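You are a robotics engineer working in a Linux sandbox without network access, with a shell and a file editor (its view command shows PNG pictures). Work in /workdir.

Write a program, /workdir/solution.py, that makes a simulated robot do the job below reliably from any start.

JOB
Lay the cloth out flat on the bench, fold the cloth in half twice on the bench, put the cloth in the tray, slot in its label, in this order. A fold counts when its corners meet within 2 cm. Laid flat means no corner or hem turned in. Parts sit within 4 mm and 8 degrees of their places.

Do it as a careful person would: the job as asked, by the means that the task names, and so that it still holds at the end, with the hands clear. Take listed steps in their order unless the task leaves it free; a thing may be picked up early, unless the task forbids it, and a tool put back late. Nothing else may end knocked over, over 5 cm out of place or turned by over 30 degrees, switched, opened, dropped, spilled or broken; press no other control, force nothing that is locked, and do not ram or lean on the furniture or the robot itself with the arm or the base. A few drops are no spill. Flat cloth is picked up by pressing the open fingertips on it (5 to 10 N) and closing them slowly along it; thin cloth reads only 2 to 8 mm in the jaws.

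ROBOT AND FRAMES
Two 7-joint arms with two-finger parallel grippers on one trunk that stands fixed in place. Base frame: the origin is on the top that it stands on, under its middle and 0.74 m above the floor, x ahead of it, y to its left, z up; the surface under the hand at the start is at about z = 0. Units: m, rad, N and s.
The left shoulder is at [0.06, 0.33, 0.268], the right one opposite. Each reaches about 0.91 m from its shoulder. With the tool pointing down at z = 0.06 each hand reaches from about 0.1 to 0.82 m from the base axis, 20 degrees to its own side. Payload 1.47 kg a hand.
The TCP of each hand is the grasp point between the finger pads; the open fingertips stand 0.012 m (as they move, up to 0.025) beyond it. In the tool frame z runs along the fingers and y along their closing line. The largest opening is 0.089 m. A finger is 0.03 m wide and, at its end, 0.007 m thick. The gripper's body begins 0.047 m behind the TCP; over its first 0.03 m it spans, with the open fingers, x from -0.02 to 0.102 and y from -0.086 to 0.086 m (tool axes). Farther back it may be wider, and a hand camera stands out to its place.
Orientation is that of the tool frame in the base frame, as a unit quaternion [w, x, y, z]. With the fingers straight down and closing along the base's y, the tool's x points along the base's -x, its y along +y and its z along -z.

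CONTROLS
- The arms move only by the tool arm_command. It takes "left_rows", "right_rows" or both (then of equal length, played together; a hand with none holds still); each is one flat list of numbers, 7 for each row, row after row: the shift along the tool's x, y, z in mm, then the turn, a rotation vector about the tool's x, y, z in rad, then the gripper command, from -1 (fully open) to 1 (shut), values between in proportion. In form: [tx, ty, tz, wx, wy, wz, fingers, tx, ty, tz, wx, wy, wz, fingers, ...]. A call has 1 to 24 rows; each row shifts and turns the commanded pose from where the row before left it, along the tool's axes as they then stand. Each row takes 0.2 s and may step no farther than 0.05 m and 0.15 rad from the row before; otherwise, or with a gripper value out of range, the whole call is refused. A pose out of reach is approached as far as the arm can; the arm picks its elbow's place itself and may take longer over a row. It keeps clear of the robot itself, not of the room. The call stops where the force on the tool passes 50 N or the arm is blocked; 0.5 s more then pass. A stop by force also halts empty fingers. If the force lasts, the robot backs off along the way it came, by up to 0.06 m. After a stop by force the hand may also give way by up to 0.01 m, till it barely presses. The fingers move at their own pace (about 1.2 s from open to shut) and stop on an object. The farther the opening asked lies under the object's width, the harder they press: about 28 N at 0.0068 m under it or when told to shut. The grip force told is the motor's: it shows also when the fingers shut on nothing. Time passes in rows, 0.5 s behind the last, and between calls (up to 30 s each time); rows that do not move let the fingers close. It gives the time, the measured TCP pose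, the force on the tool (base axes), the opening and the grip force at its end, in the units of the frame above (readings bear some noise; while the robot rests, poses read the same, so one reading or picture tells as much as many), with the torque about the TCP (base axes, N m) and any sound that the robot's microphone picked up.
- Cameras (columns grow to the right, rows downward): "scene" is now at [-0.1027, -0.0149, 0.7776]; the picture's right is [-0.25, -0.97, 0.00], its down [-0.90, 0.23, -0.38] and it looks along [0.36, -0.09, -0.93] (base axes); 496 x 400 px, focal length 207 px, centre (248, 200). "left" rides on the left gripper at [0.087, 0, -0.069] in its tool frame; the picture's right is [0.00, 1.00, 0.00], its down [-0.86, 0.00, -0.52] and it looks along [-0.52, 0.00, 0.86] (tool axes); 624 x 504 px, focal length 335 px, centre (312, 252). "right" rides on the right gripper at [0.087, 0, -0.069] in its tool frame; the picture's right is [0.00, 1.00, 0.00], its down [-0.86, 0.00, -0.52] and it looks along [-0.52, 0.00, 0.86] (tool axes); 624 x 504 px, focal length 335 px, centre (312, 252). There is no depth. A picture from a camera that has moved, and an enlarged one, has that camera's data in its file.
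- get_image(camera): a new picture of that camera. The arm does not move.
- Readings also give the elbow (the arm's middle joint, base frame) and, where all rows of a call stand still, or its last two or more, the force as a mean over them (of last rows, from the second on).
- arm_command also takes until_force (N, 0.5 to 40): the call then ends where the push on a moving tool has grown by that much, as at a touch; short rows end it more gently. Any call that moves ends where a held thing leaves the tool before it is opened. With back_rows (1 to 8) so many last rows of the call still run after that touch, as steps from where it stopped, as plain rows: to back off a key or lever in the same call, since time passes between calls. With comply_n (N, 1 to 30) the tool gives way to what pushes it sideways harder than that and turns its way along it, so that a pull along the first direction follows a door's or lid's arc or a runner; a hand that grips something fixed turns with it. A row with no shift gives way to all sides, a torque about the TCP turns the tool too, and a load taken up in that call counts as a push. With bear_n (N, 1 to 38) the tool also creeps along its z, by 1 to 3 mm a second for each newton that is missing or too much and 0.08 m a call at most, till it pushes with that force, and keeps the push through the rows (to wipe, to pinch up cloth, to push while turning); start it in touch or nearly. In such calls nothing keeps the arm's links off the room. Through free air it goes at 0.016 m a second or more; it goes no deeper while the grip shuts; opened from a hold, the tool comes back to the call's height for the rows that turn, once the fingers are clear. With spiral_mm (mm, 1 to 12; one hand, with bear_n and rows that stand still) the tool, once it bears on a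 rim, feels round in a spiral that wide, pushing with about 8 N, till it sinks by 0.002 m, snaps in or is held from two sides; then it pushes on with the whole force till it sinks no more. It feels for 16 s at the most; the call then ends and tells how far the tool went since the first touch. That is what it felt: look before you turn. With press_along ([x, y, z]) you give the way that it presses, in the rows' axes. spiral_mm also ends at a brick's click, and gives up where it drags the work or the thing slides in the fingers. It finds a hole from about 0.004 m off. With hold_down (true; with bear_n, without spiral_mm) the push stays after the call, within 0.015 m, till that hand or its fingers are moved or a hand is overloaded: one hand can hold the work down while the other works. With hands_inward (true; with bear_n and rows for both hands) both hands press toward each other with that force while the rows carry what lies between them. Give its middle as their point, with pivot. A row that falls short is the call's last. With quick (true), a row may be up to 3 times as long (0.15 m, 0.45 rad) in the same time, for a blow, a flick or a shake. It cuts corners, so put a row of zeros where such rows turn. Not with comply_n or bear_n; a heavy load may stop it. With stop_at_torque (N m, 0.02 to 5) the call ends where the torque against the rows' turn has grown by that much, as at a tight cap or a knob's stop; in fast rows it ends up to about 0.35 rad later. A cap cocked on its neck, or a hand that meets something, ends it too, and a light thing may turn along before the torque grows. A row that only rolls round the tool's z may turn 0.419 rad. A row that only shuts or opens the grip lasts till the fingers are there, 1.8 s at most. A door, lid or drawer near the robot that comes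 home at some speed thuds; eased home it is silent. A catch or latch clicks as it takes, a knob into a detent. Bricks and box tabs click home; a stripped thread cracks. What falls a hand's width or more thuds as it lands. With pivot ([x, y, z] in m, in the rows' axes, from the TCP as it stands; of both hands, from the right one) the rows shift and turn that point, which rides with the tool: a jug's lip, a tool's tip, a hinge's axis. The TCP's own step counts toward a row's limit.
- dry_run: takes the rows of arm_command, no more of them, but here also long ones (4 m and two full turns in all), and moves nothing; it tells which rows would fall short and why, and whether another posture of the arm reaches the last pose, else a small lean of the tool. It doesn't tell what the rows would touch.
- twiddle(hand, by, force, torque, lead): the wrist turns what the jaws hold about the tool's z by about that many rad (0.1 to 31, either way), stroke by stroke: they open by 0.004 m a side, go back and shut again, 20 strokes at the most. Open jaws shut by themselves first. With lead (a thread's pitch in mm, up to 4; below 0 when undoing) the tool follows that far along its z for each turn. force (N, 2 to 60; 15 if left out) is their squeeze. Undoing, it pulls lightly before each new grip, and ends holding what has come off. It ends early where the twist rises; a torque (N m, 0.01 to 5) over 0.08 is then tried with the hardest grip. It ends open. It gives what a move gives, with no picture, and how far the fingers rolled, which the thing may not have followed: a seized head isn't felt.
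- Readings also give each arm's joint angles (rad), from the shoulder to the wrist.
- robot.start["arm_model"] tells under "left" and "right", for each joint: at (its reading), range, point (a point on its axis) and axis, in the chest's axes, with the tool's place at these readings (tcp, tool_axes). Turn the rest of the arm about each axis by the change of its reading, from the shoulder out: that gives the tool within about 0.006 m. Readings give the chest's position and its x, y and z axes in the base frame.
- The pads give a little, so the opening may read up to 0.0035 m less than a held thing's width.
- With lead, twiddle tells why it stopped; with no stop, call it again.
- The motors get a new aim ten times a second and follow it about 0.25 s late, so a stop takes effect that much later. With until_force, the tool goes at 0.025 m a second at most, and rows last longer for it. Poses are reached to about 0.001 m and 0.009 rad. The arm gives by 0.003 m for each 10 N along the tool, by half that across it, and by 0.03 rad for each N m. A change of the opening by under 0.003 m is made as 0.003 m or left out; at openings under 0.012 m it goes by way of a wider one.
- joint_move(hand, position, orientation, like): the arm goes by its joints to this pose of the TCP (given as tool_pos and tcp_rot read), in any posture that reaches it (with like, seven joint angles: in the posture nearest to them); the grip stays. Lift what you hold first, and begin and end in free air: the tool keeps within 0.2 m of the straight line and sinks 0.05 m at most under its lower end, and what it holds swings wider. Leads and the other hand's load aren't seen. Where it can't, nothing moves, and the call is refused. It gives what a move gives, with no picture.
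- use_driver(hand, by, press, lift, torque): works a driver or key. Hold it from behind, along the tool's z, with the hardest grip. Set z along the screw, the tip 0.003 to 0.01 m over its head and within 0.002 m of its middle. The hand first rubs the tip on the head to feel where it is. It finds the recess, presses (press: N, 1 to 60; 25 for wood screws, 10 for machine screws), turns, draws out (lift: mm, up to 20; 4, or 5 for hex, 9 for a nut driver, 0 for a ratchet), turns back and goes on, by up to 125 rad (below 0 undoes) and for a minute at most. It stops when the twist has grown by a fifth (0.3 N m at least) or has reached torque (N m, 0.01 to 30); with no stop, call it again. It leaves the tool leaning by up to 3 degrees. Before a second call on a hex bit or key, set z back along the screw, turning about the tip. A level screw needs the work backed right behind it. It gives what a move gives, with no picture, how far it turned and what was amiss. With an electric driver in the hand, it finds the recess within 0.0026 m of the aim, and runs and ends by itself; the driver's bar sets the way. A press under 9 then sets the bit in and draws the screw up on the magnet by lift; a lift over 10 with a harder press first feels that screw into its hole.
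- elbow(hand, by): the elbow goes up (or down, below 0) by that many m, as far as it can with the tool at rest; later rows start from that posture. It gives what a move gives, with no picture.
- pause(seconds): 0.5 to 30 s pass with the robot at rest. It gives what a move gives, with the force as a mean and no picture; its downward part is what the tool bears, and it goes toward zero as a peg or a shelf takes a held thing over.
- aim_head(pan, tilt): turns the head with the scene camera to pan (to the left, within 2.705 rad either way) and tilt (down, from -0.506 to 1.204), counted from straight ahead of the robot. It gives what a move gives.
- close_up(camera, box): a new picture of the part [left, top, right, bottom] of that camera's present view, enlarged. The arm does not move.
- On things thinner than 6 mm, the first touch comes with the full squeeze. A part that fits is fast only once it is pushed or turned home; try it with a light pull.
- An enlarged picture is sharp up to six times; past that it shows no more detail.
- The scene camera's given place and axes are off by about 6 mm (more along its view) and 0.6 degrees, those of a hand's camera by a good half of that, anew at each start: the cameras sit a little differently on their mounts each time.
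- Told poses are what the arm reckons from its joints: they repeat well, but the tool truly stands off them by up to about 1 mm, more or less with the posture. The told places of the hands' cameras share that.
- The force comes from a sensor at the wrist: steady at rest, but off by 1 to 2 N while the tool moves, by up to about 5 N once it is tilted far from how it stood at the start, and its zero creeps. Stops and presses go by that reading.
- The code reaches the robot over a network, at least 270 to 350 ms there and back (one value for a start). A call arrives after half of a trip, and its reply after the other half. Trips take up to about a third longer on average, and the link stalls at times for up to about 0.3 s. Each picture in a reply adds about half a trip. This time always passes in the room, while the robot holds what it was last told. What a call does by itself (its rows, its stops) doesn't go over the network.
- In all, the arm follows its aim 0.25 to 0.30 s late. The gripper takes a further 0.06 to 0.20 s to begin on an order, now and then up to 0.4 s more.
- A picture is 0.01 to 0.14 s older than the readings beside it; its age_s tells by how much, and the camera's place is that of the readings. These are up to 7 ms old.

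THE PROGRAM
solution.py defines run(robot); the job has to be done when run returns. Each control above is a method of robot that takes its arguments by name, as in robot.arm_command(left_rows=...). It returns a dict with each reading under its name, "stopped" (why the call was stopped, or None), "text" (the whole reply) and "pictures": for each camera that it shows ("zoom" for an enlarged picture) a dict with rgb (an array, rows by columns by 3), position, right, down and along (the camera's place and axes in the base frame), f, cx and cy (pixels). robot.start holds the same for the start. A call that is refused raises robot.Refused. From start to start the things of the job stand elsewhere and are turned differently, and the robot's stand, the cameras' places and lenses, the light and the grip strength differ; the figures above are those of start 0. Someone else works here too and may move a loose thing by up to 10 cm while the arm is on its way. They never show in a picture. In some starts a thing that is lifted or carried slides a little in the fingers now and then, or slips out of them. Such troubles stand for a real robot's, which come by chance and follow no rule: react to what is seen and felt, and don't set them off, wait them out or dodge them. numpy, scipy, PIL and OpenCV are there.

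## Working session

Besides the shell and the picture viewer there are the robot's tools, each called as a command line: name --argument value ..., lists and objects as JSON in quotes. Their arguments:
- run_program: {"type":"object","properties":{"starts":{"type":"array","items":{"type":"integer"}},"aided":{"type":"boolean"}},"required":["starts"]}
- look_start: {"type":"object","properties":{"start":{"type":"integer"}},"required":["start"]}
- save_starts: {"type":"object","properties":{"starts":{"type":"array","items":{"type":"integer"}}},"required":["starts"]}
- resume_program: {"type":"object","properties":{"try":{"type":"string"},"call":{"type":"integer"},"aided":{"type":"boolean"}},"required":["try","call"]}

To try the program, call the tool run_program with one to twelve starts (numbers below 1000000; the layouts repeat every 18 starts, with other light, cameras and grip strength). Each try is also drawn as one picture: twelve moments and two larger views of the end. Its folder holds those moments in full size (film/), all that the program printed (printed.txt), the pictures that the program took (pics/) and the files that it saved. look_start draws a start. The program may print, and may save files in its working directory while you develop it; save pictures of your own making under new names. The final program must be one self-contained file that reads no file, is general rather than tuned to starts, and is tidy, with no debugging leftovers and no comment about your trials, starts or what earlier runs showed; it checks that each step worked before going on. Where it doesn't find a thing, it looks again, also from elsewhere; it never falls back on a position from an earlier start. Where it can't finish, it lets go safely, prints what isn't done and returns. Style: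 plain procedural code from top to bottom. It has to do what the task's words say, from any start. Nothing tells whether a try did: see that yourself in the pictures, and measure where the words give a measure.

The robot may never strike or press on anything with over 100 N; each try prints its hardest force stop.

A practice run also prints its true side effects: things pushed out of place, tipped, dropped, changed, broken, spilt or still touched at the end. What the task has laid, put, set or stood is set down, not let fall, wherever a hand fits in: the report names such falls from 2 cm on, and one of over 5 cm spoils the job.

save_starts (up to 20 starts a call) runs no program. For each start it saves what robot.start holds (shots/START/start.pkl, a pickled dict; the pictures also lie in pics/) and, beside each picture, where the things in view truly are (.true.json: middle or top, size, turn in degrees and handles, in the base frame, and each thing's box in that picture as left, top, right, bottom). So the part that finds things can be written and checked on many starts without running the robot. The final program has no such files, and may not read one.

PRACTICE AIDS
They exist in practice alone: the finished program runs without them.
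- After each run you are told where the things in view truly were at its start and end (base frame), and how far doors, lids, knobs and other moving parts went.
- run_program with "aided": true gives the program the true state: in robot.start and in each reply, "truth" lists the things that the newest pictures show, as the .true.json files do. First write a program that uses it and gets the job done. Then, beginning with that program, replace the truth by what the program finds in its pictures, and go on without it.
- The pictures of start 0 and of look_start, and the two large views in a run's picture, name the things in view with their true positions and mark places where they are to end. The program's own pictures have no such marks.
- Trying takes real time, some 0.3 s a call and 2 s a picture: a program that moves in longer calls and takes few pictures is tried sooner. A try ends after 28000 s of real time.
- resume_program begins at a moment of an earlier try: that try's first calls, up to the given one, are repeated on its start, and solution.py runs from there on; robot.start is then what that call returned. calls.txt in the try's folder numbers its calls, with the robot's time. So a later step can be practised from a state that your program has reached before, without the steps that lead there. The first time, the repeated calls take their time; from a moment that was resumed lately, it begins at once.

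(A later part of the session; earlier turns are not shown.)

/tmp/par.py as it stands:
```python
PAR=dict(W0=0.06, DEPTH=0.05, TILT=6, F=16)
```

```bash
cd /workdir/src; ls -la; cat mk.sh pp.sh; cat a_base.py
```

```text
total 132
drwxr-xr-x 2 agent agent  4096 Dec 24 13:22 .
drwxr-xr-x 8 agent agent  4096 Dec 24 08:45 ..
-rw-r--r-- 1 agent agent  7653 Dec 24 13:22 a_base.py
-rw-r--r-- 1 agent agent  7141 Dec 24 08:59 b_see.py
-rw-r--r-- 1 agent agent  1982 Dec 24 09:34 c_find.py
-rw-r--r-- 1 agent agent 10027 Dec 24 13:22 d_cloth.py
-rw-r--r-- 1 agent agent  3973 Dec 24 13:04 dbg.py
-rw-r--r-- 1 agent agent  3686 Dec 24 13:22 e_label.py
-rwxr-xr-x 1 agent agent   142 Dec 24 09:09 mk.sh
-rw-r--r-- 1 agent agent   765 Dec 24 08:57 off.py
-rw-r--r-- 1 agent agent  9336 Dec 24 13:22 old_d_cloth.txt
-rwxr-xr-x 1 agent agent    96 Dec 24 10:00 pp.sh
-rw-r--r-- 1 agent agent   290 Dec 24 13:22 t_all.py
-rw-r--r-- 1 agent agent   546 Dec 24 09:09 t_begin.py
-rw-r--r-- 1 agent agent  1686 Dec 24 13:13 t_c.py
-rw-r--r-- 1 agent agent   674 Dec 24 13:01 t_d.py
-rw-r--r-- 1 agent agent  1668 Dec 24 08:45 t_flat.py
-rw-r--r-- 1 agent agent  1342 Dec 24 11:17 t_j.py
-rw-r--r-- 1 agent agent  1536 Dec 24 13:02 t_l.py
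-rw-r--r-- 1 agent agent  1439 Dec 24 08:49 t_lab1.py
-rw-r--r-- 1 agent agent  1677 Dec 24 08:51 t_lab2.py
-rw-r--r-- 1 agent agent  1855 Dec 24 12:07 t_p.py
-rw-r--r-- 1 agent agent  1292 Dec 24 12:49 t_s.py
-rw-r--r-- 1 agent agent  2204 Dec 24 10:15 t_t.py
-rw-r--r-- 1 agent agent   258 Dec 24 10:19 t_two.py
-rw-r--r-- 1 agent agent  2020 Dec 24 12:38 t_w.py
-rw-r--r-- 1 agent agent   176 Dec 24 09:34 t_x.py
#!/bin/bash
cd /workdir/src; cat a_base.py b_see.py c_find.py d_cloth.py $(ls e_label.py 2>/dev/null) dbg.py t_begin.py "$@" > ../solution.py
#!/bin/bash
# pp.sh main.py 'PARAMS'
echo "$2" > /tmp/par.py; /workdir/src/mk.sh /tmp/par.py $1
"""Lay a cloth flat, fold it twice, put it in the tray and slot in the tray's label."""
import cv2
import numpy as np
from scipy import ndimage
from scipy.optimize import least_squares
from scipy.spatial import ConvexHull
from scipy.spatial.transform import Rotation

BOTH = ("left", "right")
SIDE = {"left": 1.0, "right": -1.0}
OPEN = 0.089            # widest opening of the jaws
CLOTH = 0.28            # length of the cloth's sides
TIPS = 0.026            # height of the TCP over the surface that the fingertips touch
LANDING = 65            # heading along which the cloth is laid down after its second fold

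# The hand's camera, and edges of the open finger (two ends in mm, points on it), in the tool frame.
CAMERA_PLACE = np.array([0.0866, 0.0, -0.0691])
CAMERA_AXES = np.array([[0.0, 1.0, 0.0], [-0.8559, 0.0, -0.5171], [-0.5171, 0.0, 0.8559]]).T
FINGER_EDGES = (((15, 46.6, 9.9), (15, 50.6, 9.9), 5), ((15, 51.6, 8), (15, 51.6, -4), 12),
                ((9, 44.4, 10.5), (-8, 44.4, 10.5), 14), ((-15, 44.4, 4.5), (-15, 44.4, -17.5), 18))

# Shapes as boxes (along, across, heights): the tray with its label holder, and the label's stand.
TRAY = (((-0.112, 0.112), (-0.112, 0.112), (0.009, 0.039)), ((-0.112, -0.1045), (-0.037, 0.037), (0.039, 0.063)))
STAND = (((-0.010, 0.010), (-0.037, 0.037), (0.009, 0.023)),)

state = {}              # the robot, its newest readings, and what has been found so far


class Trouble(Exception):
    """A step has failed in a way that the step itself cannot mend."""


# ---------------------------------------------------------------- geometry

def unit(v):
    return np.asarray(v, float) / np.linalg.norm(v)


def heading(v):
    return float(np.degrees(np.arctan2(v[1], v[0])))


def axes(angle):
    """The level direction at this heading, and the one to its left."""
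    c, s = np.cos(np.radians(angle)), np.sin(np.radians(angle))
    return np.array([c, s]), np.array([-s, c])


def wrap(angle, period=360.0):
    return (angle + period / 2) % period - period / 2


def at(point, z):
    return np.array([point[0], point[1], z], float)


def down(side, lean=0.0, roll=0.0):
    """Fingers down, camera towards heading `side`, wrist leaning `lean` degrees towards the camera."""
    turn = Rotation.from_euler("ZYX", [side, lean, roll], degrees=True).as_matrix()
    return turn @ np.diag([1.0, -1.0, -1.0])


# ---------------------------------------------------------------- the arms

def call(control, **args):
    reply = getattr(state["robot"], control)(**args)
    state["now"].update(reply)
    return reply


def pose(hand):
    w, x, y, z = state["now"][hand + "_tcp_rot"]
    return np.array(state["now"][hand + "_tool_pos"], float), Rotation.from_quat([x, y, z, w]).as_matrix()


def width(hand):
    return state["now"][hand + "_grip_width"]


def play(paths, **options):
    """Run lists of (place, turn, opening), one for each hand. Gives why it stopped, or None."""
    rows = {}
    for hand, path in paths.items():
        place, turn = pose(hand)
        rows[hand] = []
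        for p, r, opening in path:
            rows[hand].append([*(turn.T @ (p - place) * 1000), *Rotation.from_matrix(turn.T @ r).as_rotvec(),
                               np.clip(1 - 2 * opening / OPEN, -1, 1)])
            place, turn = p, r
        state["opening"][hand] = path[-1][2]
    for first in range(0, len(rows[hand]), 24):
        args = {h + "_rows": np.ravel(rows[h][first:first + 24]).tolist() for h in rows}
        stopped = call("arm_command", **args, **options)["stopped"]
        if stopped and "until_force" not in options: dbg("STOP", stopped)  #DBG
        if stopped:
            return stopped
    return None


def route(stops, step, swing=0.13):
    """Straight lines through stops, each a dict of hand: (place, turn) or (place, turn, opening)."""
    last = {hand: (*pose(hand), state["opening"][hand]) for hand in stops[0]}
    paths = {hand: [] for hand in last}
    for stop in stops:
        spin = {h: Rotation.from_matrix(last[h][1].T @ stop[h][1]).as_rotvec() for h in last}
        count = int(max(max(np.linalg.norm(stop[h][0] - last[h][0]) / step, np.linalg.norm(spin[h]) / swing)
                        for h in last)) + 1
        for hand, (place, turn, opening) in last.items():
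            goal = (*stop[hand], opening)[:3]
            for share in np.arange(1, count + 1) / count:
                paths[hand].append((place + (goal[0] - place) * share,
                                    turn @ Rotation.from_rotvec(spin[hand] * share).as_matrix(), goal[2]))
            last[hand] = goal
    return paths


def move(*stops, step=0.04):
    """Move through the stops; it is trouble if a hand is stopped or falls far short."""
    stopped = play(route(stops, step))
    for hand, goal in stops[-1].items():
        if np.linalg.norm(pose(hand)[0] - goal[0]) > 0.008: dbg("short", hand, goal[0], pose(hand)[0] - goal[0])  #DBG
        if stopped or np.linalg.norm(pose(hand)[0] - goal[0]) > 0.025:
            raise Trouble("the %s hand did not get there (%s)" % (hand, stopped or "out of reach"))


def rise(hands, z, step=0.03):
    move({h: (at(pose(h)[0], max(z, pose(h)[0][2])), pose(h)[1]) for h in hands}, step=step)


def set_jaws(hands, opening):
    play({h: [(*pose(h), opening)] for h in hands})


def shoulder(hand):
    start = state["robot"].start
    return np.add(start["arm_model"][hand]["point"][0], start["chest position"])


def posture(hand, place, turn):
    """Joint angles for a pose with the elbow straight up, and how far they miss it."""
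    start = state["robot"].start
    arm = start["arm_model"][hand]

    def miss(angles):
        spin, shift = np.eye(3), np.array(start["chest position"], float)
        for axis, point, change in zip(arm["axis"], np.array(arm["point"]), angles - arm["at"]):
            joint = Rotation.from_rotvec(unit(axis) * change).as_matrix()
            spin, shift = spin @ joint, shift + spin @ (point - joint @ point)
        error = Rotation.from_matrix(np.array(arm["tool_axes"]) @ spin.T @ turn).as_rotvec()
        return np.r_[spin @ arm["tcp"] + shift - place, 0.1 * error, 0.005 * angles[2]]

    way, sense = heading(place - shoulder(hand)), np.sign(arm["axis"][0][2])
    guess = [sense * np.radians(way), 0.2, 0, 1.8, 0, 1.0, -sense * np.radians(wrap(heading(turn[:, 0]) - way))]
    fit = least_squares(miss, guess)
    return fit.x, np.abs(fit.fun[:6]).max()


def swing_to(hand, place, turn):
    """Go by the joints, through free air, and arrive with the elbow straight up."""
    x, y, z, w = Rotation.from_matrix(turn).as_quat().tolist()
    reply = call("joint_move", hand=hand, position=np.asarray(place, float).tolist(), orientation=[w, x, y, z],
                 like=posture(hand, place, turn)[0].tolist())
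    if reply["stopped"]:
        raise Trouble("the %s arm was stopped (%s)" % (hand, reply["stopped"]))


def touch(hand, floor):
    """Lower a hand till it meets something; it is trouble if it meets nothing."""
    place, turn = pose(hand)
    if not play(route([{hand: (at(place, floor + TIPS - 0.012), turn)}], 0.003), until_force=3):
        raise Trouble("the %s hand felt nothing under it" % hand)


def drag(hand, stops, step=0.018):
    """Press on the cloth and slide it through stops of (point, degrees turned in all)."""
    place, turn = pose(hand)
    paths = route([{hand: (place, turn)}] * 3 + [
        {hand: (at(point, place[2]), Rotation.from_euler("z", angle, degrees=True).as_matrix() @ turn)}
        for point, angle in stops], step, 0.1)
    if play(paths, bear_n=4):
        raise Trouble("the %s hand was stopped as it slid the cloth" % hand)
```

```bash
cd /workdir/src; cat b_see.py c_find.py
```

```text
# ---------------------------------------------------------------- pictures

def prepare(picture, camera):
    """A picture with its colours as floats and its camera's axes as the columns of a matrix."""
    return {"camera": camera, "rgb": np.asarray(picture["rgb"], np.float32), "f": picture["f"],
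            "centre": np.array([picture["cx"], picture["cy"]], float), "eye": np.array(picture["position"], float),
            "frame": np.array([picture["right"], picture["down"], picture["along"]], float).T}


def snap(camera):
    view = prepare(call("get_image", camera=camera)["pictures"][camera], camera)
    if camera in BOTH and width(camera) > OPEN - 0.0005 and state["misfit"][camera] > 0.35:
        calibrate(view)
    return view


def mounted(view):
    """Place and axes of a view's camera, with what is known of its mount's error."""
    error = state["mount"][view["camera"]]
    return view["eye"] + view["frame"] @ error[:3], view["frame"] @ Rotation.from_rotvec(error[3:]).as_matrix()


def project(view, points):
    eye, frame = mounted(view)
    local = (np.asarray(points, float) - eye) @ frame
    return view["centre"] + view["f"] * local[..., :2] / np.maximum(local[..., 2:], 1e-3)


def on_plane(view, pixels, z):
    eye, frame = mounted(view)
    slope = (np.asarray(pixels, float) - view["centre"]) / view["f"]
    ray = slope @ frame[:, :2].T + frame[:, 2]
    return (eye + ray * (z - eye[2]) / np.minimum(ray[..., 2:], -1e-3))[..., :2]


def sample(image, pixels):
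    return ndimage.map_coordinates(image, [pixels[..., 1], pixels[..., 0]], order=1, mode="nearest")


def calibrate(view):
    """Find how a hand's camera truly sits on its mount, from the outline of the open fingers."""
    hand = view["camera"]
    grey = cv2.GaussianBlur(cv2.resize(view["rgb"][..., 0], None, fx=3, fy=3, interpolation=cv2.INTER_CUBIC), (0, 0), 1.5)
    window, white = np.ones((19, 19), np.uint8), np.percentile(grey, 80)
    light, dark = cv2.dilate(grey, window), cv2.erode(grey, window)
    finger = np.where((light > 0.4 * white) & (dark < 0.3 * white), grey < (light + dark) / 2, grey < 0.3 * white)
    inside, outside = (cv2.distanceTransform(m.astype(np.uint8), cv2.DIST_L2, 0) for m in (finger, ~finger))
    distance = cv2.GaussianBlur(np.where(finger, 0.5 - inside, outside - 0.5), (0, 0), 0.8)
    edges = np.concatenate([np.linspace(*edge) for edge in FINGER_EDGES]) / 1000
    edges = np.r_[edges, edges * [1, -1, 1]]
    in_tool = dict(view, eye=CAMERA_PLACE, frame=CAMERA_AXES)
    spread, before = np.array([0.004] * 3 + [0.002, 0.003, 0.006]), state["mount"][hand]

    def miss(error):
        state["mount"][hand] = error
        return np.r_[sample(distance, 3 * project(in_tool, edges) + 1), 0.75 * error / spread]

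    fit = least_squares(miss, before, x_scale=spread, loss="soft_l1")
    misfit = float(np.sqrt(np.mean(fit.fun[:-6] ** 2)))
    state["mount"][hand] = fit.x if misfit < state["misfit"][hand] else before
    state["misfit"][hand] = min(misfit, state["misfit"][hand])
    dbg("calibrate", hand, (fit.x * 1000).round(1), "%.2f" % misfit)  #DBG


def tint(view, other):
    """How much redder each pixel is than the pale bench: log of red over green (1) or over blue (2)."""
    colour = cv2.GaussianBlur(view["rgb"], (0, 0), 0.7) + 4
    ratio = np.log(colour[..., 0] / colour[..., other])
    return ratio - np.median(ratio[colour[..., 1] >= np.percentile(colour[..., 1], 75)])


def rims(mask):
    return [rim[:, 0] for rim in cv2.findContours(mask.astype(np.uint8), cv2.RETR_EXTERNAL, cv2.CHAIN_APPROX_NONE)[0]]


def is_whole(view, rim):
    return rim.min() > 2 and (rim.max(0) < np.array(view["rgb"].shape[1::-1]) - 3).all()


def cloth_outline(view, z=0.002):
    """Outline of the cloth at height z, and whether the picture holds all of it; None if there is none."""
    red = tint(view, 1)
    count, labels = cv2.connectedComponents((red > 0.52).astype(np.uint8))
    votes = np.bincount(labels[red > 0.68], minlength=count)
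    if votes.max() < 40:
        return None, False
    rim = max(rims(labels == votes.argmax()), key=len)
    return on_plane(view, rim, z), is_whole(view, rim)


def corner(outline, u, v):
    """The corner of an outline that points along u + v."""
    a, b = outline @ u, outline @ v
    tip = np.argmax(a + b)
    near = np.hypot(a - a[tip], b - b[tip]) < 0.018
    return a[near].max() * u + b[near].max() * v


def corners(outline, ahead=0.0):
    """Far right, far left, near left and near right corner, with far about the heading `ahead`."""
    angle = cv2.minAreaRect((outline * 1000).astype(np.float32))[2]
    u, v = axes(ahead + wrap(angle - ahead, 90))
    return np.array([corner(outline, u * s, v * t) for s, t in ((1, -1), (1, 1), (-1, 1), (-1, -1))])


def sides(quad):
    """Lengths of the far, left, near and right side."""
    return np.linalg.norm(np.roll(quad, -1, 0) - quad, axis=1)


def area(outline):
    return cv2.contourArea((outline * 1000).astype(np.float32)) / 1e6


def off_outline(view, rim, boxes, spot):
    """Distance in pixels of each point of a rim from the outline of boxes that stand at (x, y, heading)."""
    u, v = axes(spot[2])
    gaps = []
    for along, across, heights in boxes:
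        tips = project(view, [at(spot[:2] + a * u + b * v, z) for a in along for b in across for z in heights])
        planes = ConvexHull(tips).equations
        gaps.append((rim @ planes[:, :2].T + planes[:, 2]).max(1))
    return np.min(gaps, 0) + 0.5


def find_wooden(view, boxes, turns, near=(0.4, 0.0), within=0.7):
    """Where a wooden thing of this shape stands in a view, as (x, y, heading); None if it is not seen."""
    along, across, heights = boxes[0]
    size, best = np.sort([np.ptp(along), np.ptp(across)]), (0.55, None)
    bridge = np.ones((2 * int(0.003 * view["f"] / view["eye"][2]) + 1,) * 2, np.uint8)
    for rim in rims(cv2.morphologyEx((tint(view, 2) > 0.25).astype(np.uint8), cv2.MORPH_CLOSE, bridge)):
        middle, extent, angle = cv2.minAreaRect((on_plane(view, rim, heights[1]) * 1000).astype(np.float32))
        middle, unlike = np.divide(middle, 1000), np.abs(np.sort(extent) / 1000 - 1.1 * size) > 0.12 * size + 0.008
        if unlike.any() or not is_whole(view, rim) or np.linalg.norm(middle - near) > within:
            continue
        for quarter in range(turns):
            guess = [*middle, angle + 90 * quarter]
            fit = least_squares(lambda spot: off_outline(view, rim, boxes, spot), guess, loss="cauchy",
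                                x_scale=[0.001, 0.001, 1.0])
            score = np.mean(np.abs(fit.fun) < 1.2 + 0.0006 * view["f"] / view["eye"][2])
            if score > best[0]:
                best = score, fit.x
    dbg("find", view["camera"], len(boxes), "%.2f" % best[0], best[1])  #DBG
    return best[1]


def overlook(hand, point, z, side=0.0):
    """A pose at height z, within easy reach, from which the hand's camera has this point in free view."""
    base = shoulder(hand)[:2]
    out = point[:2] + axes(side)[0] * (0.42 * z - 0.058) - base
    return at(base + unit(out) * np.clip(np.linalg.norm(out), 0.33, 0.62), z), down(side)


# ---------------------------------------------------------------- finding things

def park_left():
    """The left hand waits over the tray, out of the right hand's way."""
    move({"left": (*overlook("left", state["tray"][:2] + [0.03, 0], 0.25), OPEN)})


def find_tray():
    """Find the tray with the scene camera, or else from the left hand, and then look at it from above."""
    view = prepare(state["robot"].start["pictures"]["scene"], "scene")
    tray = find_wooden(view, TRAY, 4)
    here = pose("left")[0][:2]
    for point in ([] if tray is None else [tray[:2] + [0.03, 0]]) + [here, here + [0, 0.12], here - [0, 0.15]]:
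        swing_to("left", *overlook("left", point, 0.25))
        tray = find_wooden(snap("left"), TRAY, 4)
        if tray is not None:
            state["tray"] = tray
            return
    raise Trouble("the tray was not found")


def see_cloth(guess, z=0.33):
    """The whole outline of the cloth, seen from the right hand, which looks around if it has to."""
    others = [guess + shift for shift in ([0, 0.2], [0, -0.2], [0.1, 0.4], [0.15, 0])]
    for _ in range(7):
        move({"right": (*overlook("right", guess, z), OPEN)})
        outline, whole = cloth_outline(snap("right"))
        if whole:
            dbg("seen", mm(corners(outline)), mm(sides(corners(outline))), "%.4f" % area(outline))  #DBG
            return outline
        if outline is not None:
            guess, z = (outline.min(0) + outline.max(0)) / 2, min(z + 0.05, 0.38)
        elif others:
            guess, z = others.pop(0), 0.33
    raise Trouble("the cloth was not found")


def find_cloth():
    seen = [cloth_outline(prepare(picture, camera))[0] for camera, picture in state["robot"].start["pictures"].items()]
    points = np.concatenate([outline for outline in seen if outline is not None] or [[pose("right")[0][:2]]])
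    guess = (points.min(0) + points.max(0)) / 2
    swing_to("right", *overlook("right", guess, 0.33))
    return see_cloth(guess)
```

```bash
cd /workdir/src; cat d_cloth.py
```

```text
# ---------------------------------------------------------------- the cloth

def work_place():
    """The middle of the free bench beside the tray, where both hands reach."""
    return np.array([0.39, min(state["tray"][1] - 0.32, 0.0)])


def pair(middle, z, ahead, half, side=0.0, lean=0.0, tilt=0.0):
    """Both hands abreast, facing the heading `ahead`, their cameras turned outward by `side` degrees."""
    return {h: (at(middle + SIDE[h] * half * axes(ahead)[1], z), down(ahead + SIDE[h] * side, outward, SIDE[h] * tilt))
            for h, outward in zip(BOTH, np.broadcast_to(lean, 2))}


def with_jaws(stop, opening):
    return {hand: (*goal, opening) for hand, goal in stop.items()}


def twist(hand):
    """Torque about the fingers' breadth, which tells how unevenly the two fingertips bear."""
    return np.dot(state["now"][hand + "_moment"], pose(hand)[1][:, 0])


def press(opening, force, tries):
    """Set both hands on the cloth, and rock them till all fingertips bear alike."""
    free = {hand: twist(hand) for hand in BOTH}
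    for hand in BOTH:
        touch(hand, 0.0)
    rock = dict.fromkeys(BOTH, 0.0)
    for _ in range(tries):
        play({h: [(pose(h)[0], pose(h)[1] @ Rotation.from_rotvec([rock[h], 0, 0]).as_matrix(), opening)] * 3
              for h in BOTH}, bear_n=force)
        uneven = {hand: (twist(hand) - free[hand]) / (force * opening / 2) for hand in BOTH}
        dbg("uneven", np.round(list(uneven.values()), 2))  #DBG
        rock = {hand: 0.009 * np.clip(share, -1, 1) * (abs(share) > 0.25) for hand, share in uneven.items()}
        if max(map(abs, uneven.values())) < 0.35:
            break


def pinch(opening, force=7, tries=1, back=np.zeros(3)):
    """Press both hands on the cloth and close them along it. Gives half the distance between them."""
    press(opening, force, tries)
    steps = list(np.linspace(opening, 0.012, 2 + int(opening / 0.015))) + [0.0] * 3
    play({h: [(pose(h)[0] + back * (opening - w) / 2, pose(h)[1], w) for w in steps] for h in BOTH}, bear_n=force)
    if max(map(width, BOTH)) > 0.014:
        dbg("STALL", width("left"), width("right"))  #DBG
        play({h: [(*pose(h), 0.0)] * 8 for h in BOTH}, bear_n=5)
    return np.linalg.norm((pose("left")[0] - pose("right")[0])[:2]) / 2


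def is_flat(outline):
    lengths = sides(corners(outline))
    return area(outline) > 0.96 * CLOTH ** 2 and lengths.min() > 0.955 * CLOTH


def lay_flat(outline):
    """Press on the edge that lies open and draw the cloth along by it, which pulls its pleats out."""
    quad = corners(outline)
    edge = heading(quad[1] - quad[2])
    grip = (quad[1] + quad[2]) / 2 - 0.025 * axes(edge)[1]
    move({"right": (at(grip, 0.12), down(-30), 0.0)}, {"right": (at(grip, 0.055), down(-30))})
    touch("right", 0.0)
    x, y = work_place()
    drag("right", [([x + 0.02, grip[1] + 0.04], -edge / 2), ([x + 0.03, grip[1] + 0.14], -edge), ([x, y + 0.12], -edge)])
    rise(["right"], 0.10)
    return see_cloth(work_place())


def far_corners(guesses, ahead):
    """Each hand looks at the far corner of the cloth on its side."""
    u, v = axes(ahead)
    found = {}
    for hand in BOTH:
        outline = cloth_outline(snap(hand))[0]
        found[hand] = corner(outline, u, SIDE[hand] * v)
    dbg("far corners", mm(found["right"]), mm(found["left"]))  #DBG
    return found


def over_corners(found, z, inward):
    ahead = heading(found["left"] - found["right"]) - 90
    middle = (found["left"] + found["right"]) / 2 - 0.005 * axes(ahead)[0]
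    return pair(middle, z, ahead, np.linalg.norm(found["left"] - found["right"]) / 2 - inward)


def first_fold(outline):
    """Hang the cloth by two corners, lay its lower half down, and bring the corners onto the other two."""
    quad = corners(outline)
    found, ahead = {"right": quad[0], "left": quad[1]}, heading(quad[1] - quad[0]) - 90
    move({"right": with_jaws(over_corners(found, 0.12, 0.024), 0.03)["right"]})
    move(with_jaws(over_corners(found, 0.09, 0.024), 0.03))
    found = far_corners(found, ahead)
    move(over_corners(found, 0.036, 0.024), step=0.02)
    half = pinch(0.03) + 0.0015
    middle = (pose("left")[0] + pose("right")[0])[:2] / 2
    top = work_place() + [0.07, 0.0]
    turned = -58 * top[1]
    u = axes(turned)[0]
    move(pair(middle, 0.06, ahead, half), pair(top, 0.32, turned, half), step=0.025)
    dpull("lifted")  #DBG
    move(*[pair(top - back * u, z, turned, half) for back, z in ((0.02, 0.29), (0.185, 0.135), (0.165, 0.105))], step=0.015)
    for short in (0.07, 0.03, 0.0):
        found = far_corners(found, turned)
        ahead = heading(found["left"] - found["right"]) - 90
        u, v = axes(ahead)
        middle = (found["left"] + found["right"]) / 2 - (short + 0.003) * u - 0.005 * v
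        move(pair(middle, TIPS + max(0.01, 0.004 + 0.7 * short), ahead - 2, half), step=0.012)
    dpull("over")  #DBG
    move(pair(middle, 0.029, ahead - 2, half - 0.004), step=0.005)
    play({h: [(*pose(h), 0.0)] * 4 for h in BOTH}, bear_n=3)
    play({h: [(pose(h)[0] + at(SIDE[h] * v, 0) * 0.011 * k, pose(h)[1], 0.03 * k) for k in (0.25, 0.5, 0.75, 1)]
          for h in BOTH}, bear_n=3)
    rise(BOTH, 0.08, 0.015)
    snap("right"); strip("fold 1")  #DBG
    park_left()
    return see_cloth(middle - 0.07 * u, 0.28), ahead


def turn_strip(outline, ahead):
    """Press on the middle of the folded strip and turn it till it points ahead."""
    quad = corners(outline, ahead)
    middle, ahead = quad.mean(0), heading(quad[1] - quad[0]) - 90
    move({"right": (at(middle, 0.10), down(ahead), 0.07)}, {"right": (at(middle, 0.04), down(ahead))})
    touch("right", -0.005)
    goal = work_place() + [0.02, 0.06]
    drag("right", [(middle + [0.02, 0], 90 - ahead), (goal, 90 - ahead)], 0.015)
    rise(["right"], 0.10)
    return see_cloth(goal, 0.28)


def approach(middle, ahead, half):
    """Bring both hands, cameras outward, over a line across the cloth. Gives the outline that each one sees."""
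    move({"right": (*pair(middle, 0.115, ahead, half + 0.03, 90, 12)["right"], 0.06)})
    move(with_jaws(pair(middle, 0.115, ahead, half, 90, 12), 0.06))
    return cloth_outline(snap("left"), 0.003)[0], cloth_outline(snap("right"), 0.005)[0]


def reach(outline, origin, way, beside=0.015):
    """How far an outline extends along a ray."""
    local = outline - origin
    return (local[np.abs(local @ [way[1], -way[0]]) < beside] @ way).max()


def second_fold(outline):
    """Lift the strip by its middle, so that its ends hang together, and lay it down."""
    strip("turned")  #DBG
    quad = corners(outline)
    ahead = heading(quad[1] - quad[2])
    u, v = axes(ahead)
    left, right = approach(quad.mean(0), ahead, 0.055)
    far, near = corner(left, u, v), corner(left, -u, v)
    ahead = heading(far - near)
    u, v = axes(ahead)
    origin = (far + near) / 2
    C = tquad(); mid = (C[0] + C[1]) / 2; cr = (corner(right, u, -v) + corner(right, -u, -v)) / 2  #DBG
    ends = reach(left, origin, v) - 0.022, 0.016 - reach(right, origin, -v)
    middle, half, leans = origin + np.mean(ends) * v, np.ptp(ends) / 2, (4, 11)
    move(with_jaws(pair(middle, 0.07, ahead, half, 90, leans), 0.056), pair(middle, 0.042, ahead, half, 90, leans), step=0.02)
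    half = pinch(0.056, 12, 4) - 0.001
    say("aim", mm((origin - mid) @ u), "crease mid", mm((cr - origin) @ u), "tcp", [mm((pose(h)[0][:2] - origin) @ u) for h in BOTH], "w", [mm(width(h)) for h in BOTH])  #DBG
    move(pair(middle, 0.05, ahead, half, 90, leans), pair(middle, 0.185, ahead, half, 90, leans), step=0.015)
    local("hang", u)  #DBG
    u = axes(LANDING)[0]
    start = np.array([0.41, min(state["tray"][1] - 0.27, -0.10)]) - 0.18 * u
    move(*[pair(middle + (start - middle) * share, 0.185 - 0.025 * share, ahead + (LANDING - ahead) * share, half, 90, (8, 14), tilt)
           for share, tilt in ((0.2, 30), (0.6, 65), (1.0, 70))], step=0.015)
    dpull("rolled"); dhand("rolled")  #DBG
    move(*[pair(start + forth * u, z, LANDING, half, 90, (8, 14), tilt)
           for forth, z, tilt in ((0.02, 0.13, 70), (0.11, 0.085, 70), (0.15, 0.06, 52), (0.18, 0.043, 40))], step=0.012)
    play({h: [(*pose(h), 0.016)] * 3 for h in BOTH})
    move(*[pair(start + 0.205 * u, z, LANDING, half, 90, (8, 14), 40) for z in (0.063, 0.14)], step=0.015)
    local("fold 2", u); dhand("released")  #DBG
    swing_to("right", *overlook("right", work_place() - [0.0, 0.22], 0.28))
    return start + 0.115 * u


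def put_in_tray(place):
    """Scoop the packet up by its fold, and draw it over the rim, low, so that its layers stay together."""
    swing_to("left", *overlook("left", place, 0.16))
    set_jaws(["left"], OPEN)
    outline = cloth_outline(snap("left"), 0.006)[0]
    quad = corners(outline, LANDING)
    dbg("packet", mm(sides(quad)), "%.4f" % area(outline))  #DBG
    ahead = heading(quad[1] - quad[0]) - 90
    u = axes(ahead)[0]
    origin = (quad[0] + quad[1]) / 2 - 0.05 * u
    spot = origin + (reach(outline, origin, u) - 0.001) * u

    def trailing(point, z, way, tilt):
        return {"left": (at(point, z), down(way - 90, 0, -tilt))}

    move(with_jaws(trailing(spot, 0.07, ahead, 9), 0.026), trailing(spot, 0.045, ahead, 9), step=0.02)
    free = twist("left")  #DBG
    touch("left", 0.0)
    play({"left": [(*pose("left"), 0.026)] * 3}, bear_n=12)
    dbg("uneven %.2f" % ((twist("left") - free) / (12 * 0.013)))  #DBG
    here, turn = pose("left")
    play({"left": [(here - at(u, 0) * (0.026 - max(w, 0.008)) / 2, turn, w) for w in (0.026, 0.021, 0.016, 0.012, 0, 0, 0)]}, bear_n=12)
    local("scoop %d" % mm(width("left")), u)  #DBG
    tray, facing = state["tray"][:2], 90 + wrap(state["tray"][2], 90)
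    u = axes(facing)[0]
    move(trailing(spot, 0.05, ahead, 9), *[trailing(tray + forth * u, z, facing, tilt) for forth, z, tilt in (
        (-0.15, 0.085, 30), (-0.05, 0.085, 30), (0.0, 0.075, 30), (0.06, 0.055, 15))], step=0.012)
    set_jaws(["left"], 0.022)
    rise(["left"], 0.12, 0.012)
    park_left()
    local("in tray", u)  #DBG
```

```bash
cd /workdir/src; cat e_label.py dbg.py t_begin.py t_all.py t_s.py
```

```text
# ---------------------------------------------------------------- the label

def card_grip(along):
    """The jaws close across a card that lies along this heading; the wrist leans away from the wall behind."""
    return down(-90 + wrap(along - 90, 180), -25)


def take_label():
    """Draw the card out of its stand. Gives where its foot is in the tool's frame."""
    u = axes(state["tray"][2])[0]
    near = state["tray"][:2] + 0.17 * u
    move({"left": (at(near - 0.087 * u, 0.25), down(state["tray"][2]), OPEN)})
    view = snap("left")
    stand, tray = find_wooden(view, STAND, 2, near, 0.15), find_wooden(view, TRAY, 4)
    if stand is None or tray is None:
        raise Trouble("the label's stand was not found")
    state["tray"] = tray
    say("stand", mm(stand[:2] - truth("label card")["centre"][:2]), "tray", mm(tray[:2] - truth("tray")["top"][:2]), "%.1f %.1f" % (wrap(stand[2], 180), wrap(tray[2])))  #DBG
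    turn = card_grip(stand[2] + 90)
    move({"left": (at(stand, 0.125), turn, 0.05)})
    again = find_wooden(snap("left"), STAND, 2, stand[:2], 0.12)
    say("again", again is not None and (mm(again[:2] - truth("label card")["centre"][:2]), "%.1f" % wrap(again[2], 180)))  #DBG
    if again is not None:
        across = axes(again[2])[0]
        stand = np.r_[stand[:2] + ((again - stand)[:2] @ across) * across, again[2]]
    turn, grip = card_grip(stand[2] + 90), stand[:2] + 0.008 * axes(wrap(stand[2], 180))[1]
    move({"left": (at(grip, 0.11), turn, 0.03)}, {"left": (at(grip, 0.07), turn)}, step=0.015)
    set_jaws(["left"], 0.0)
    here, turn = pose("left")
    rise(["left"], 0.135, 0.012)
    if width("left") < 0.0007:
        raise Trouble("the label was not gripped")
    return turn.T @ (at(stand, 0.009) - here)


def slot_label(foot):
    """Feel for the holder's back plate, then for the ends of its slot, and slide the card home."""
    tray = state["tray"]
    u, v = axes(tray[2])
    turn = card_grip(tray[2] + 90)
    move({"left": (at(tray[:2] - 0.06 * u - 0.03 * v, 0.26), turn)})
    again = find_wooden(snap("left"), TRAY, 4)
    say("tray again", again is not None and (mm(again[:2] - truth("tray")["top"][:2]), "%.1f" % wrap(again[2])))  #DBG
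    if again is not None:
        tray = np.r_[tray[:2] + ((again - tray)[:2] @ u) * u, again[2]]
    u, v = axes(tray[2])
    turn, slot = card_grip(tray[2] + 90), tray[:2] - 0.1086 * u

    def feel(across, along):
        point = slot + across * u + along * v
        move({"left": (at(point, 0.069) - turn @ foot, turn)}, step=0.03)
        play(route([{"left": (at(point, 0.033) - turn @ foot, turn)}], 0.002), until_force=4)
        height = (pose("left")[0] + pose("left")[1] @ foot)[2]
        snap("left"); say("feel", mm([across, along]), "foot", (((pose("left")[0] + pose("left")[1] @ foot)[:2] - slot) * 1000).round(1), "h %.1f" % (height * 1000), mm(truth("label card")["centre"]))  #DBG
        if abs(height - 0.039) > 0.003:
            move({"left": (pose("left")[0] + [0, 0, 0.069 - height], turn)}, step=0.012)
        return height

    across, offsets = -0.0025, [0.0013 * k * s for k in range(1, 5) for s in (1, -1)]
    along = 0.0
    for _ in range(16):
        height = feel(across, along)
        if abs(height - 0.039) <= 0.003:
            break
        if height > 0.0625 or height < 0.036:
            across += 0.001
        elif offsets:
            along = offsets.pop(0)
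    else:
        raise Trouble("the label did not go into its slot")
    set_jaws(["left"], 0.02)
    rise(["left"], 0.17, 0.015)
    park_left()
    snap("left"); say("card", mm(truth("label card")["centre"]), truth("label card")["tilt"], truth("label card")["yaw"])  #DBG


def dbg(*a):
    np.set_printoptions(precision=4, suppress=True, linewidth=200)
    with open("log.txt", "a") as f: print("[%.0f]" % state["now"]["time"], *a, file=f)
def say(*a):
    dbg(*a); print(*a)
def truth(name="cloth"):
    t = state["now"].get("truth")
    if not t: return None
    for x in (t["things"] if isinstance(t, dict) else t):
        if x["name"] == name: return x
def mm(a):
    return (np.array(a) * 1000).round().astype(int).tolist()
def dbgt(tag):
    c = truth()
    if c:
        C = np.array(c["own_corners"]); D = np.linalg.norm(C[:, None] - C[None], axis=2)
        others = [(mm(t["centre"]), t["yaw"]) for t in state["now"]["truth"] if t["name"] in ("tray", "label card") and "centre" in t]
        if others != state.get("others", others): dbg("OTHERS", state["others"], "->", others)
        state["others"] = others
        dbg("  TRUE", tag, "open %.2f top %.3f" % (c["lies_open"], c["top_z"]), mm(C), "sides", mm(sides(C)), "max %.0f" % (D.max() * 1000))
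def dzoom(hand, view, point, w):
    u, v = project(view, point); h = w * 0.7
    H, W = view["rgb"].shape[:2]
    u = np.clip(u, w / 2 + 1, W - 1 - w / 2); v = np.clip(v, h / 2 + 1, H - 1 - h / 2)
    return prepare(call("close_up", camera=hand, box=[int(u - w / 2), int(v - h / 2), int(u + w / 2), int(v + h / 2)])["pictures"]["zoom"], hand)
def dhand(tag, hands=BOTH):
    n = state["now"]
    for h in hands: dbg("  ", tag, h, n[h + "_tool_pos"], "F", n[h + "_wrist_force"], "w", n[h + "_grip_width"], "q", n[h + "_joint angles"])
def rel(tag):
    C = np.array(truth()["own_corners"]); D = np.linalg.norm(C[:, None] - C[None], axis=2)
    say("%-10s" % tag, "mean", mm(C.mean(0)), "rel", mm(C - C.mean(0)), "pairs %.0f %.0f max %.0f top %.0f" % (D[0, 3] * 1000, D[1, 2] * 1000, D.max() * 1000, truth()["top_z"] * 1000))
def dpull(tag):
    l, r = pose("left")[0], pose("right")[0]; d = unit(l - r); n = state["now"]
    dbg("   %s apart %.1f pull %.1f %.1f w %.1f %.1f z %.0f %.0f" % (tag, np.linalg.norm(l - r) * 1000, -np.dot(n["left_wrist_force"], d), np.dot(n["right_wrist_force"], d), width("left") * 1000, width("right") * 1000, l[2] * 1000, r[2] * 1000))
def strip(tag):
    C = np.array(truth()["own_corners"]); v = unit((C[1] + C[2] - C[0] - C[3])[:2]); u = np.array([v[1], -v[0]])
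    e = lambda a, b: mm([(C[a] - C[b])[:2] @ u, (C[a] - C[b])[:2] @ v])
    say("%-10s" % tag, "top-bottom (ahead, left): right", e(0, 3), "left", e(1, 2), "len", mm(sides(C)[[0, 2]]), "top %.0f" % (truth()["top_z"] * 1000))
_call = call
def call(control, **args):
    reply = _call(control, **args)
    if state.get("trace") is not None and control == "arm_command":
        o, u, v = state["trace"]; out = []
        for h in BOTH:
            p, r = pose(h); n = state["now"]
            out.append("%s u %.1f v %.1f z %.1f roll %.0f yaw %.0f Fu %.1f Fv %.1f Fz %.1f w %.1f" % (h[0], (p[:2] - o) @ u * 1000, (p[:2] - o) @ v * 1000, p[2] * 1000, r[:2, 2] @ u * 1000, r[:2, 0] @ u * 1000,
                       np.dot(n[h + "_wrist_force"][:2], u), np.dot(n[h + "_wrist_force"][:2], v), n[h + "_wrist_force"][2], width(h) * 1000))
        dbg(" | ".join(out))
    return reply
def dry(*stops):
    rows = {}
    for hand in stops[0]:
        place, turn = pose(hand); rows[hand + "_rows"] = []
        for stop in stops:
            p, r = stop[hand][:2]
            rows[hand + "_rows"] += [*(turn.T @ (p - place) * 1000), *Rotation.from_matrix(turn.T @ r).as_rotvec(), float(np.clip(1 - 2 * state["opening"][hand] / OPEN, -1, 1))]
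            place, turn = p, r
    return state["robot"].dry_run(**{k: [float(x) for x in r] for k, r in rows.items()})["text"]
def local(tag, u, cam="left"):
    snap(cam); C = np.array(truth()["own_corners"]); D = np.linalg.norm(C[:, None] - C[None], axis=2); R = C - C.mean(0)
    say("%-8s" % tag, "along", mm(R[:, :2] @ u), "lat", mm(R[:, :2] @ [-u[1], u[0]]), "z", mm(R[:, 2]), "max %.0f top %.0f" % (D.max() * 1000, truth()["top_z"] * 1000))


def begin(robot):
    state.update(robot=robot, now=dict(robot.start), opening={h: robot.start[h + "_grip_width"] for h in BOTH},
                 mount={camera: np.zeros(6) for camera in ("left", "right", "scene")}, misfit={h: 1.5 for h in BOTH})

def resume(robot):
    begin(robot)
    for h in BOTH:
        if robot.start[h + "_finger_force"] > 2: state["opening"][h] = 0.0
    y = 0.41 if truth("bench")["top"][1] > 0 else 0.01
    state["tray"] = np.array([0.38, y, 0.0])

def tquad():
    return np.array(truth()["own_corners"])[:, :2]

def run(robot):
    begin(robot)
    find_tray()
    outline = find_cloth()
    outline = lay_flat(outline); dbg("flat?", is_flat(outline))
    outline, ahead = first_fold(outline)
    outline = turn_strip(outline, ahead)
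    put_in_tray(second_fold(outline))
    slot_label(take_label())

def run(robot):
    resume(robot)
    P = dict(S=0.0, INL=0.022, INR=0.016, W0=0.056, LEANS=(4, 11), F=12, TENSION=-0.001, H=0); P.update(PAR)
    snap("right"); C = tquad(); W0, L = P["W0"], P["LEANS"]
    ahead = heading(C[0] + C[3] - C[1] - C[2]) + P["H"]; u, v = axes(ahead)
    mid = (C[0] + C[1]) / 2
    left, right = approach(mid - 0.068 * v, ahead, 0.055)
    origin = mid + P["S"] * u; state["trace"] = (origin, u, v)
    ends = reach(left, origin, v) - P["INL"], P["INR"] - reach(right, origin, -v)
    middle = origin + np.mean(ends) * v
    move(with_jaws(pair(middle, 0.07, ahead, np.ptp(ends) / 2, 90, L), W0), pair(middle, 0.042, ahead, np.ptp(ends) / 2, 90, L), step=0.02)
    half = pinch(W0, P["F"], 4) + P["TENSION"]
    snap("left"); D = tquad() - C
    txt = "S %d tcp %s bot %d moved %s w %s" % (P["S"] * 1000, [mm((pose(h)[0][:2] - mid) @ u) for h in BOTH], mm(((C[2] + C[3]) / 2 - mid) @ u), mm(D @ u), [mm(width(h)) for h in BOTH])
    if P.get("ZOOM"): call("close_up", camera="left", box=[232, 220, 392, 350])
    move(pair(middle, 0.05, ahead, half, 90, L), pair(middle, 0.175, ahead, half, 90, L), step=0.015)
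    snap("left")
    C = np.array(truth()["own_corners"]); say(txt, "| lat", mm((C[:, :2] - C[:, :2].mean(0)) @ v), "z", mm(C[:, 2] - C[:, 2].mean()))
```

```bash
cd /workdir; ls runs | tail -8; ls runs/096_start22 runs/096_start22/pics; cat runs/096_start22/printed.txt; cat dev/mont.py dev/last.sh dev/show.sh dev/crop.py; nproc
```

```text
090_start22
091_start22
092_start22
093_start22
094_start22
095_start22
096_start22
096_start3
runs/096_start22:
calls.txt
film
film.png
log.txt
pics
printed.txt
solution.py

runs/096_start22/pics:
000_left.json
000_left.png
000_right.json
000_right.png
000_scene.json
000_scene.png
002_left.json
002_left.png
006_right.json
006_right.png
016_right.json
016_right.png
020_left.json
020_left.png
021_right.json
021_right.png
033_left.json
033_left.png
034_right.json
034_right.png
036_left.json
036_left.png
037_right.json
037_right.png
040_left.json
040_left.png
041_right.json
041_right.png
048_right.json
048_right.png
052_right.json
052_right.png
060_right.json
060_right.png
065_left.json
065_left.png
066_right.json
066_right.png
076_left.json
076_left.png
083_left.json
083_left.png
088_left.json
088_left.png
094_left.json
094_left.png
101_left.json
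101_left.png
103_left.json
103_left.png
fold 1     top-bottom (ahead, left): right [6, -8] left [-5, -4] len [292, 288] top 13
turned     top-bottom (ahead, left): right [6, -9] left [-4, -4] len [294, 289] top 13
aim 0 crease mid -3 tcp [2, 4] w [10, 4]
hang     along [9, -10, -7, 8] lat [5, -5, -3, 3] z [2, 6, -12, 5] max 24 top 177
fold 2   along [1, 4, -11, 7] lat [5, -5, -8, 8] z [-1, 2, 1, -1] max 24 top 25
scoop 3  along [2, 2, -12, 8] lat [5, -6, -5, 6] z [-1, 2, 1, -1] max 23 top 26
in tray  along [3, 7, -19, 9] lat [4, -3, -6, 5] z [-1, 2, -1, -1] max 29 top 38
Traceback (most recent call last):
  File "solution.py", line 751, in run
    slot_label(take_label())
               ~~~~~~~~~~^^
  File "solution.py", line 605, in take_label
    raise Trouble("the label's stand was not found")
<run_path>.Trouble: the label's stand was not found
import sys,glob,os
from PIL import Image, ImageDraw
out=sys.argv[1]; cols=int(sys.argv[2]); sc=float(sys.argv[3]); files=sys.argv[4:]
ims=[Image.open(f).convert('RGB') for f in files]
w=int(max(i.width for i in ims)*sc); h=int(max(i.height for i in ims)*sc)
W=Image.new('RGB',(w*cols,h*((len(ims)+cols-1)//cols)))
for k,(i,f) in enumerate(zip(ims,files)):
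    i=i.resize((int(i.width*sc),int(i.height*sc)),Image.LANCZOS)
    d=ImageDraw.Draw(i); t='/'.join(f.split('/')[-3:]).replace('/pics/',' ').replace('.png','')
    d.rectangle([0,0,6*len(t)+4,12],fill=(0,0,0)); d.text((2,0),t,fill=(0,255,255))
    W.paste(i,((k%cols)*w,(k//cols)*h))
W.save('/workdir/pics/'+out+'.png')
#!/bin/bash
D=${D:-$(ls -d /workdir/runs/* | tail -1)}
grep -vE "calibrate|touch|  pinch (left|right)|swing|find " $D/log.txt | cut -c1-${1:-170}
#!/bin/bash
# montage of the last run's pictures (skipping the start ones)
D=${D:-$(ls -d /workdir/runs/* | tail -1)}
python3 /workdir/dev/mont.py m ${1:-3} ${2:-0.8} $(ls $D/pics/*.png | grep -v /000_ | grep "${3:-png}")
import sys
from PIL import Image, ImageDraw
# crop.py cols scale l t r b files
cols=int(sys.argv[1]); sc=float(sys.argv[2]); box=tuple(map(int,sys.argv[3:7])); files=sys.argv[7:]
w=int((box[2]-box[0])*sc); h=int((box[3]-box[1])*sc)
W=Image.new('RGB',(w*cols,h*((len(files)+cols-1)//cols)))
for k,f in enumerate(files):
    i=Image.open(f).convert('RGB').crop(box).resize((w,h),Image.LANCZOS)
    i=i.point(lambda x:int(255*(x/255)**0.6))
    d=ImageDraw.Draw(i); t='/'.join(f.split('/')[-3:]).replace('/pics/',' ').replace('.png','')
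    d.rectangle([0,0,6*len(t)+4,12],fill=(0,0,0)); d.text((2,0),t,fill=(0,255,255))
    W.paste(i,((k%cols)*w,(k//cols)*h))
W.save('/workdir/pics/m.png')
2
```

```bash
cd /workdir; src/pp.sh t_s.py 'PAR=dict(S=0.0,ZOOM=1)'
```

```text
(no output)
```

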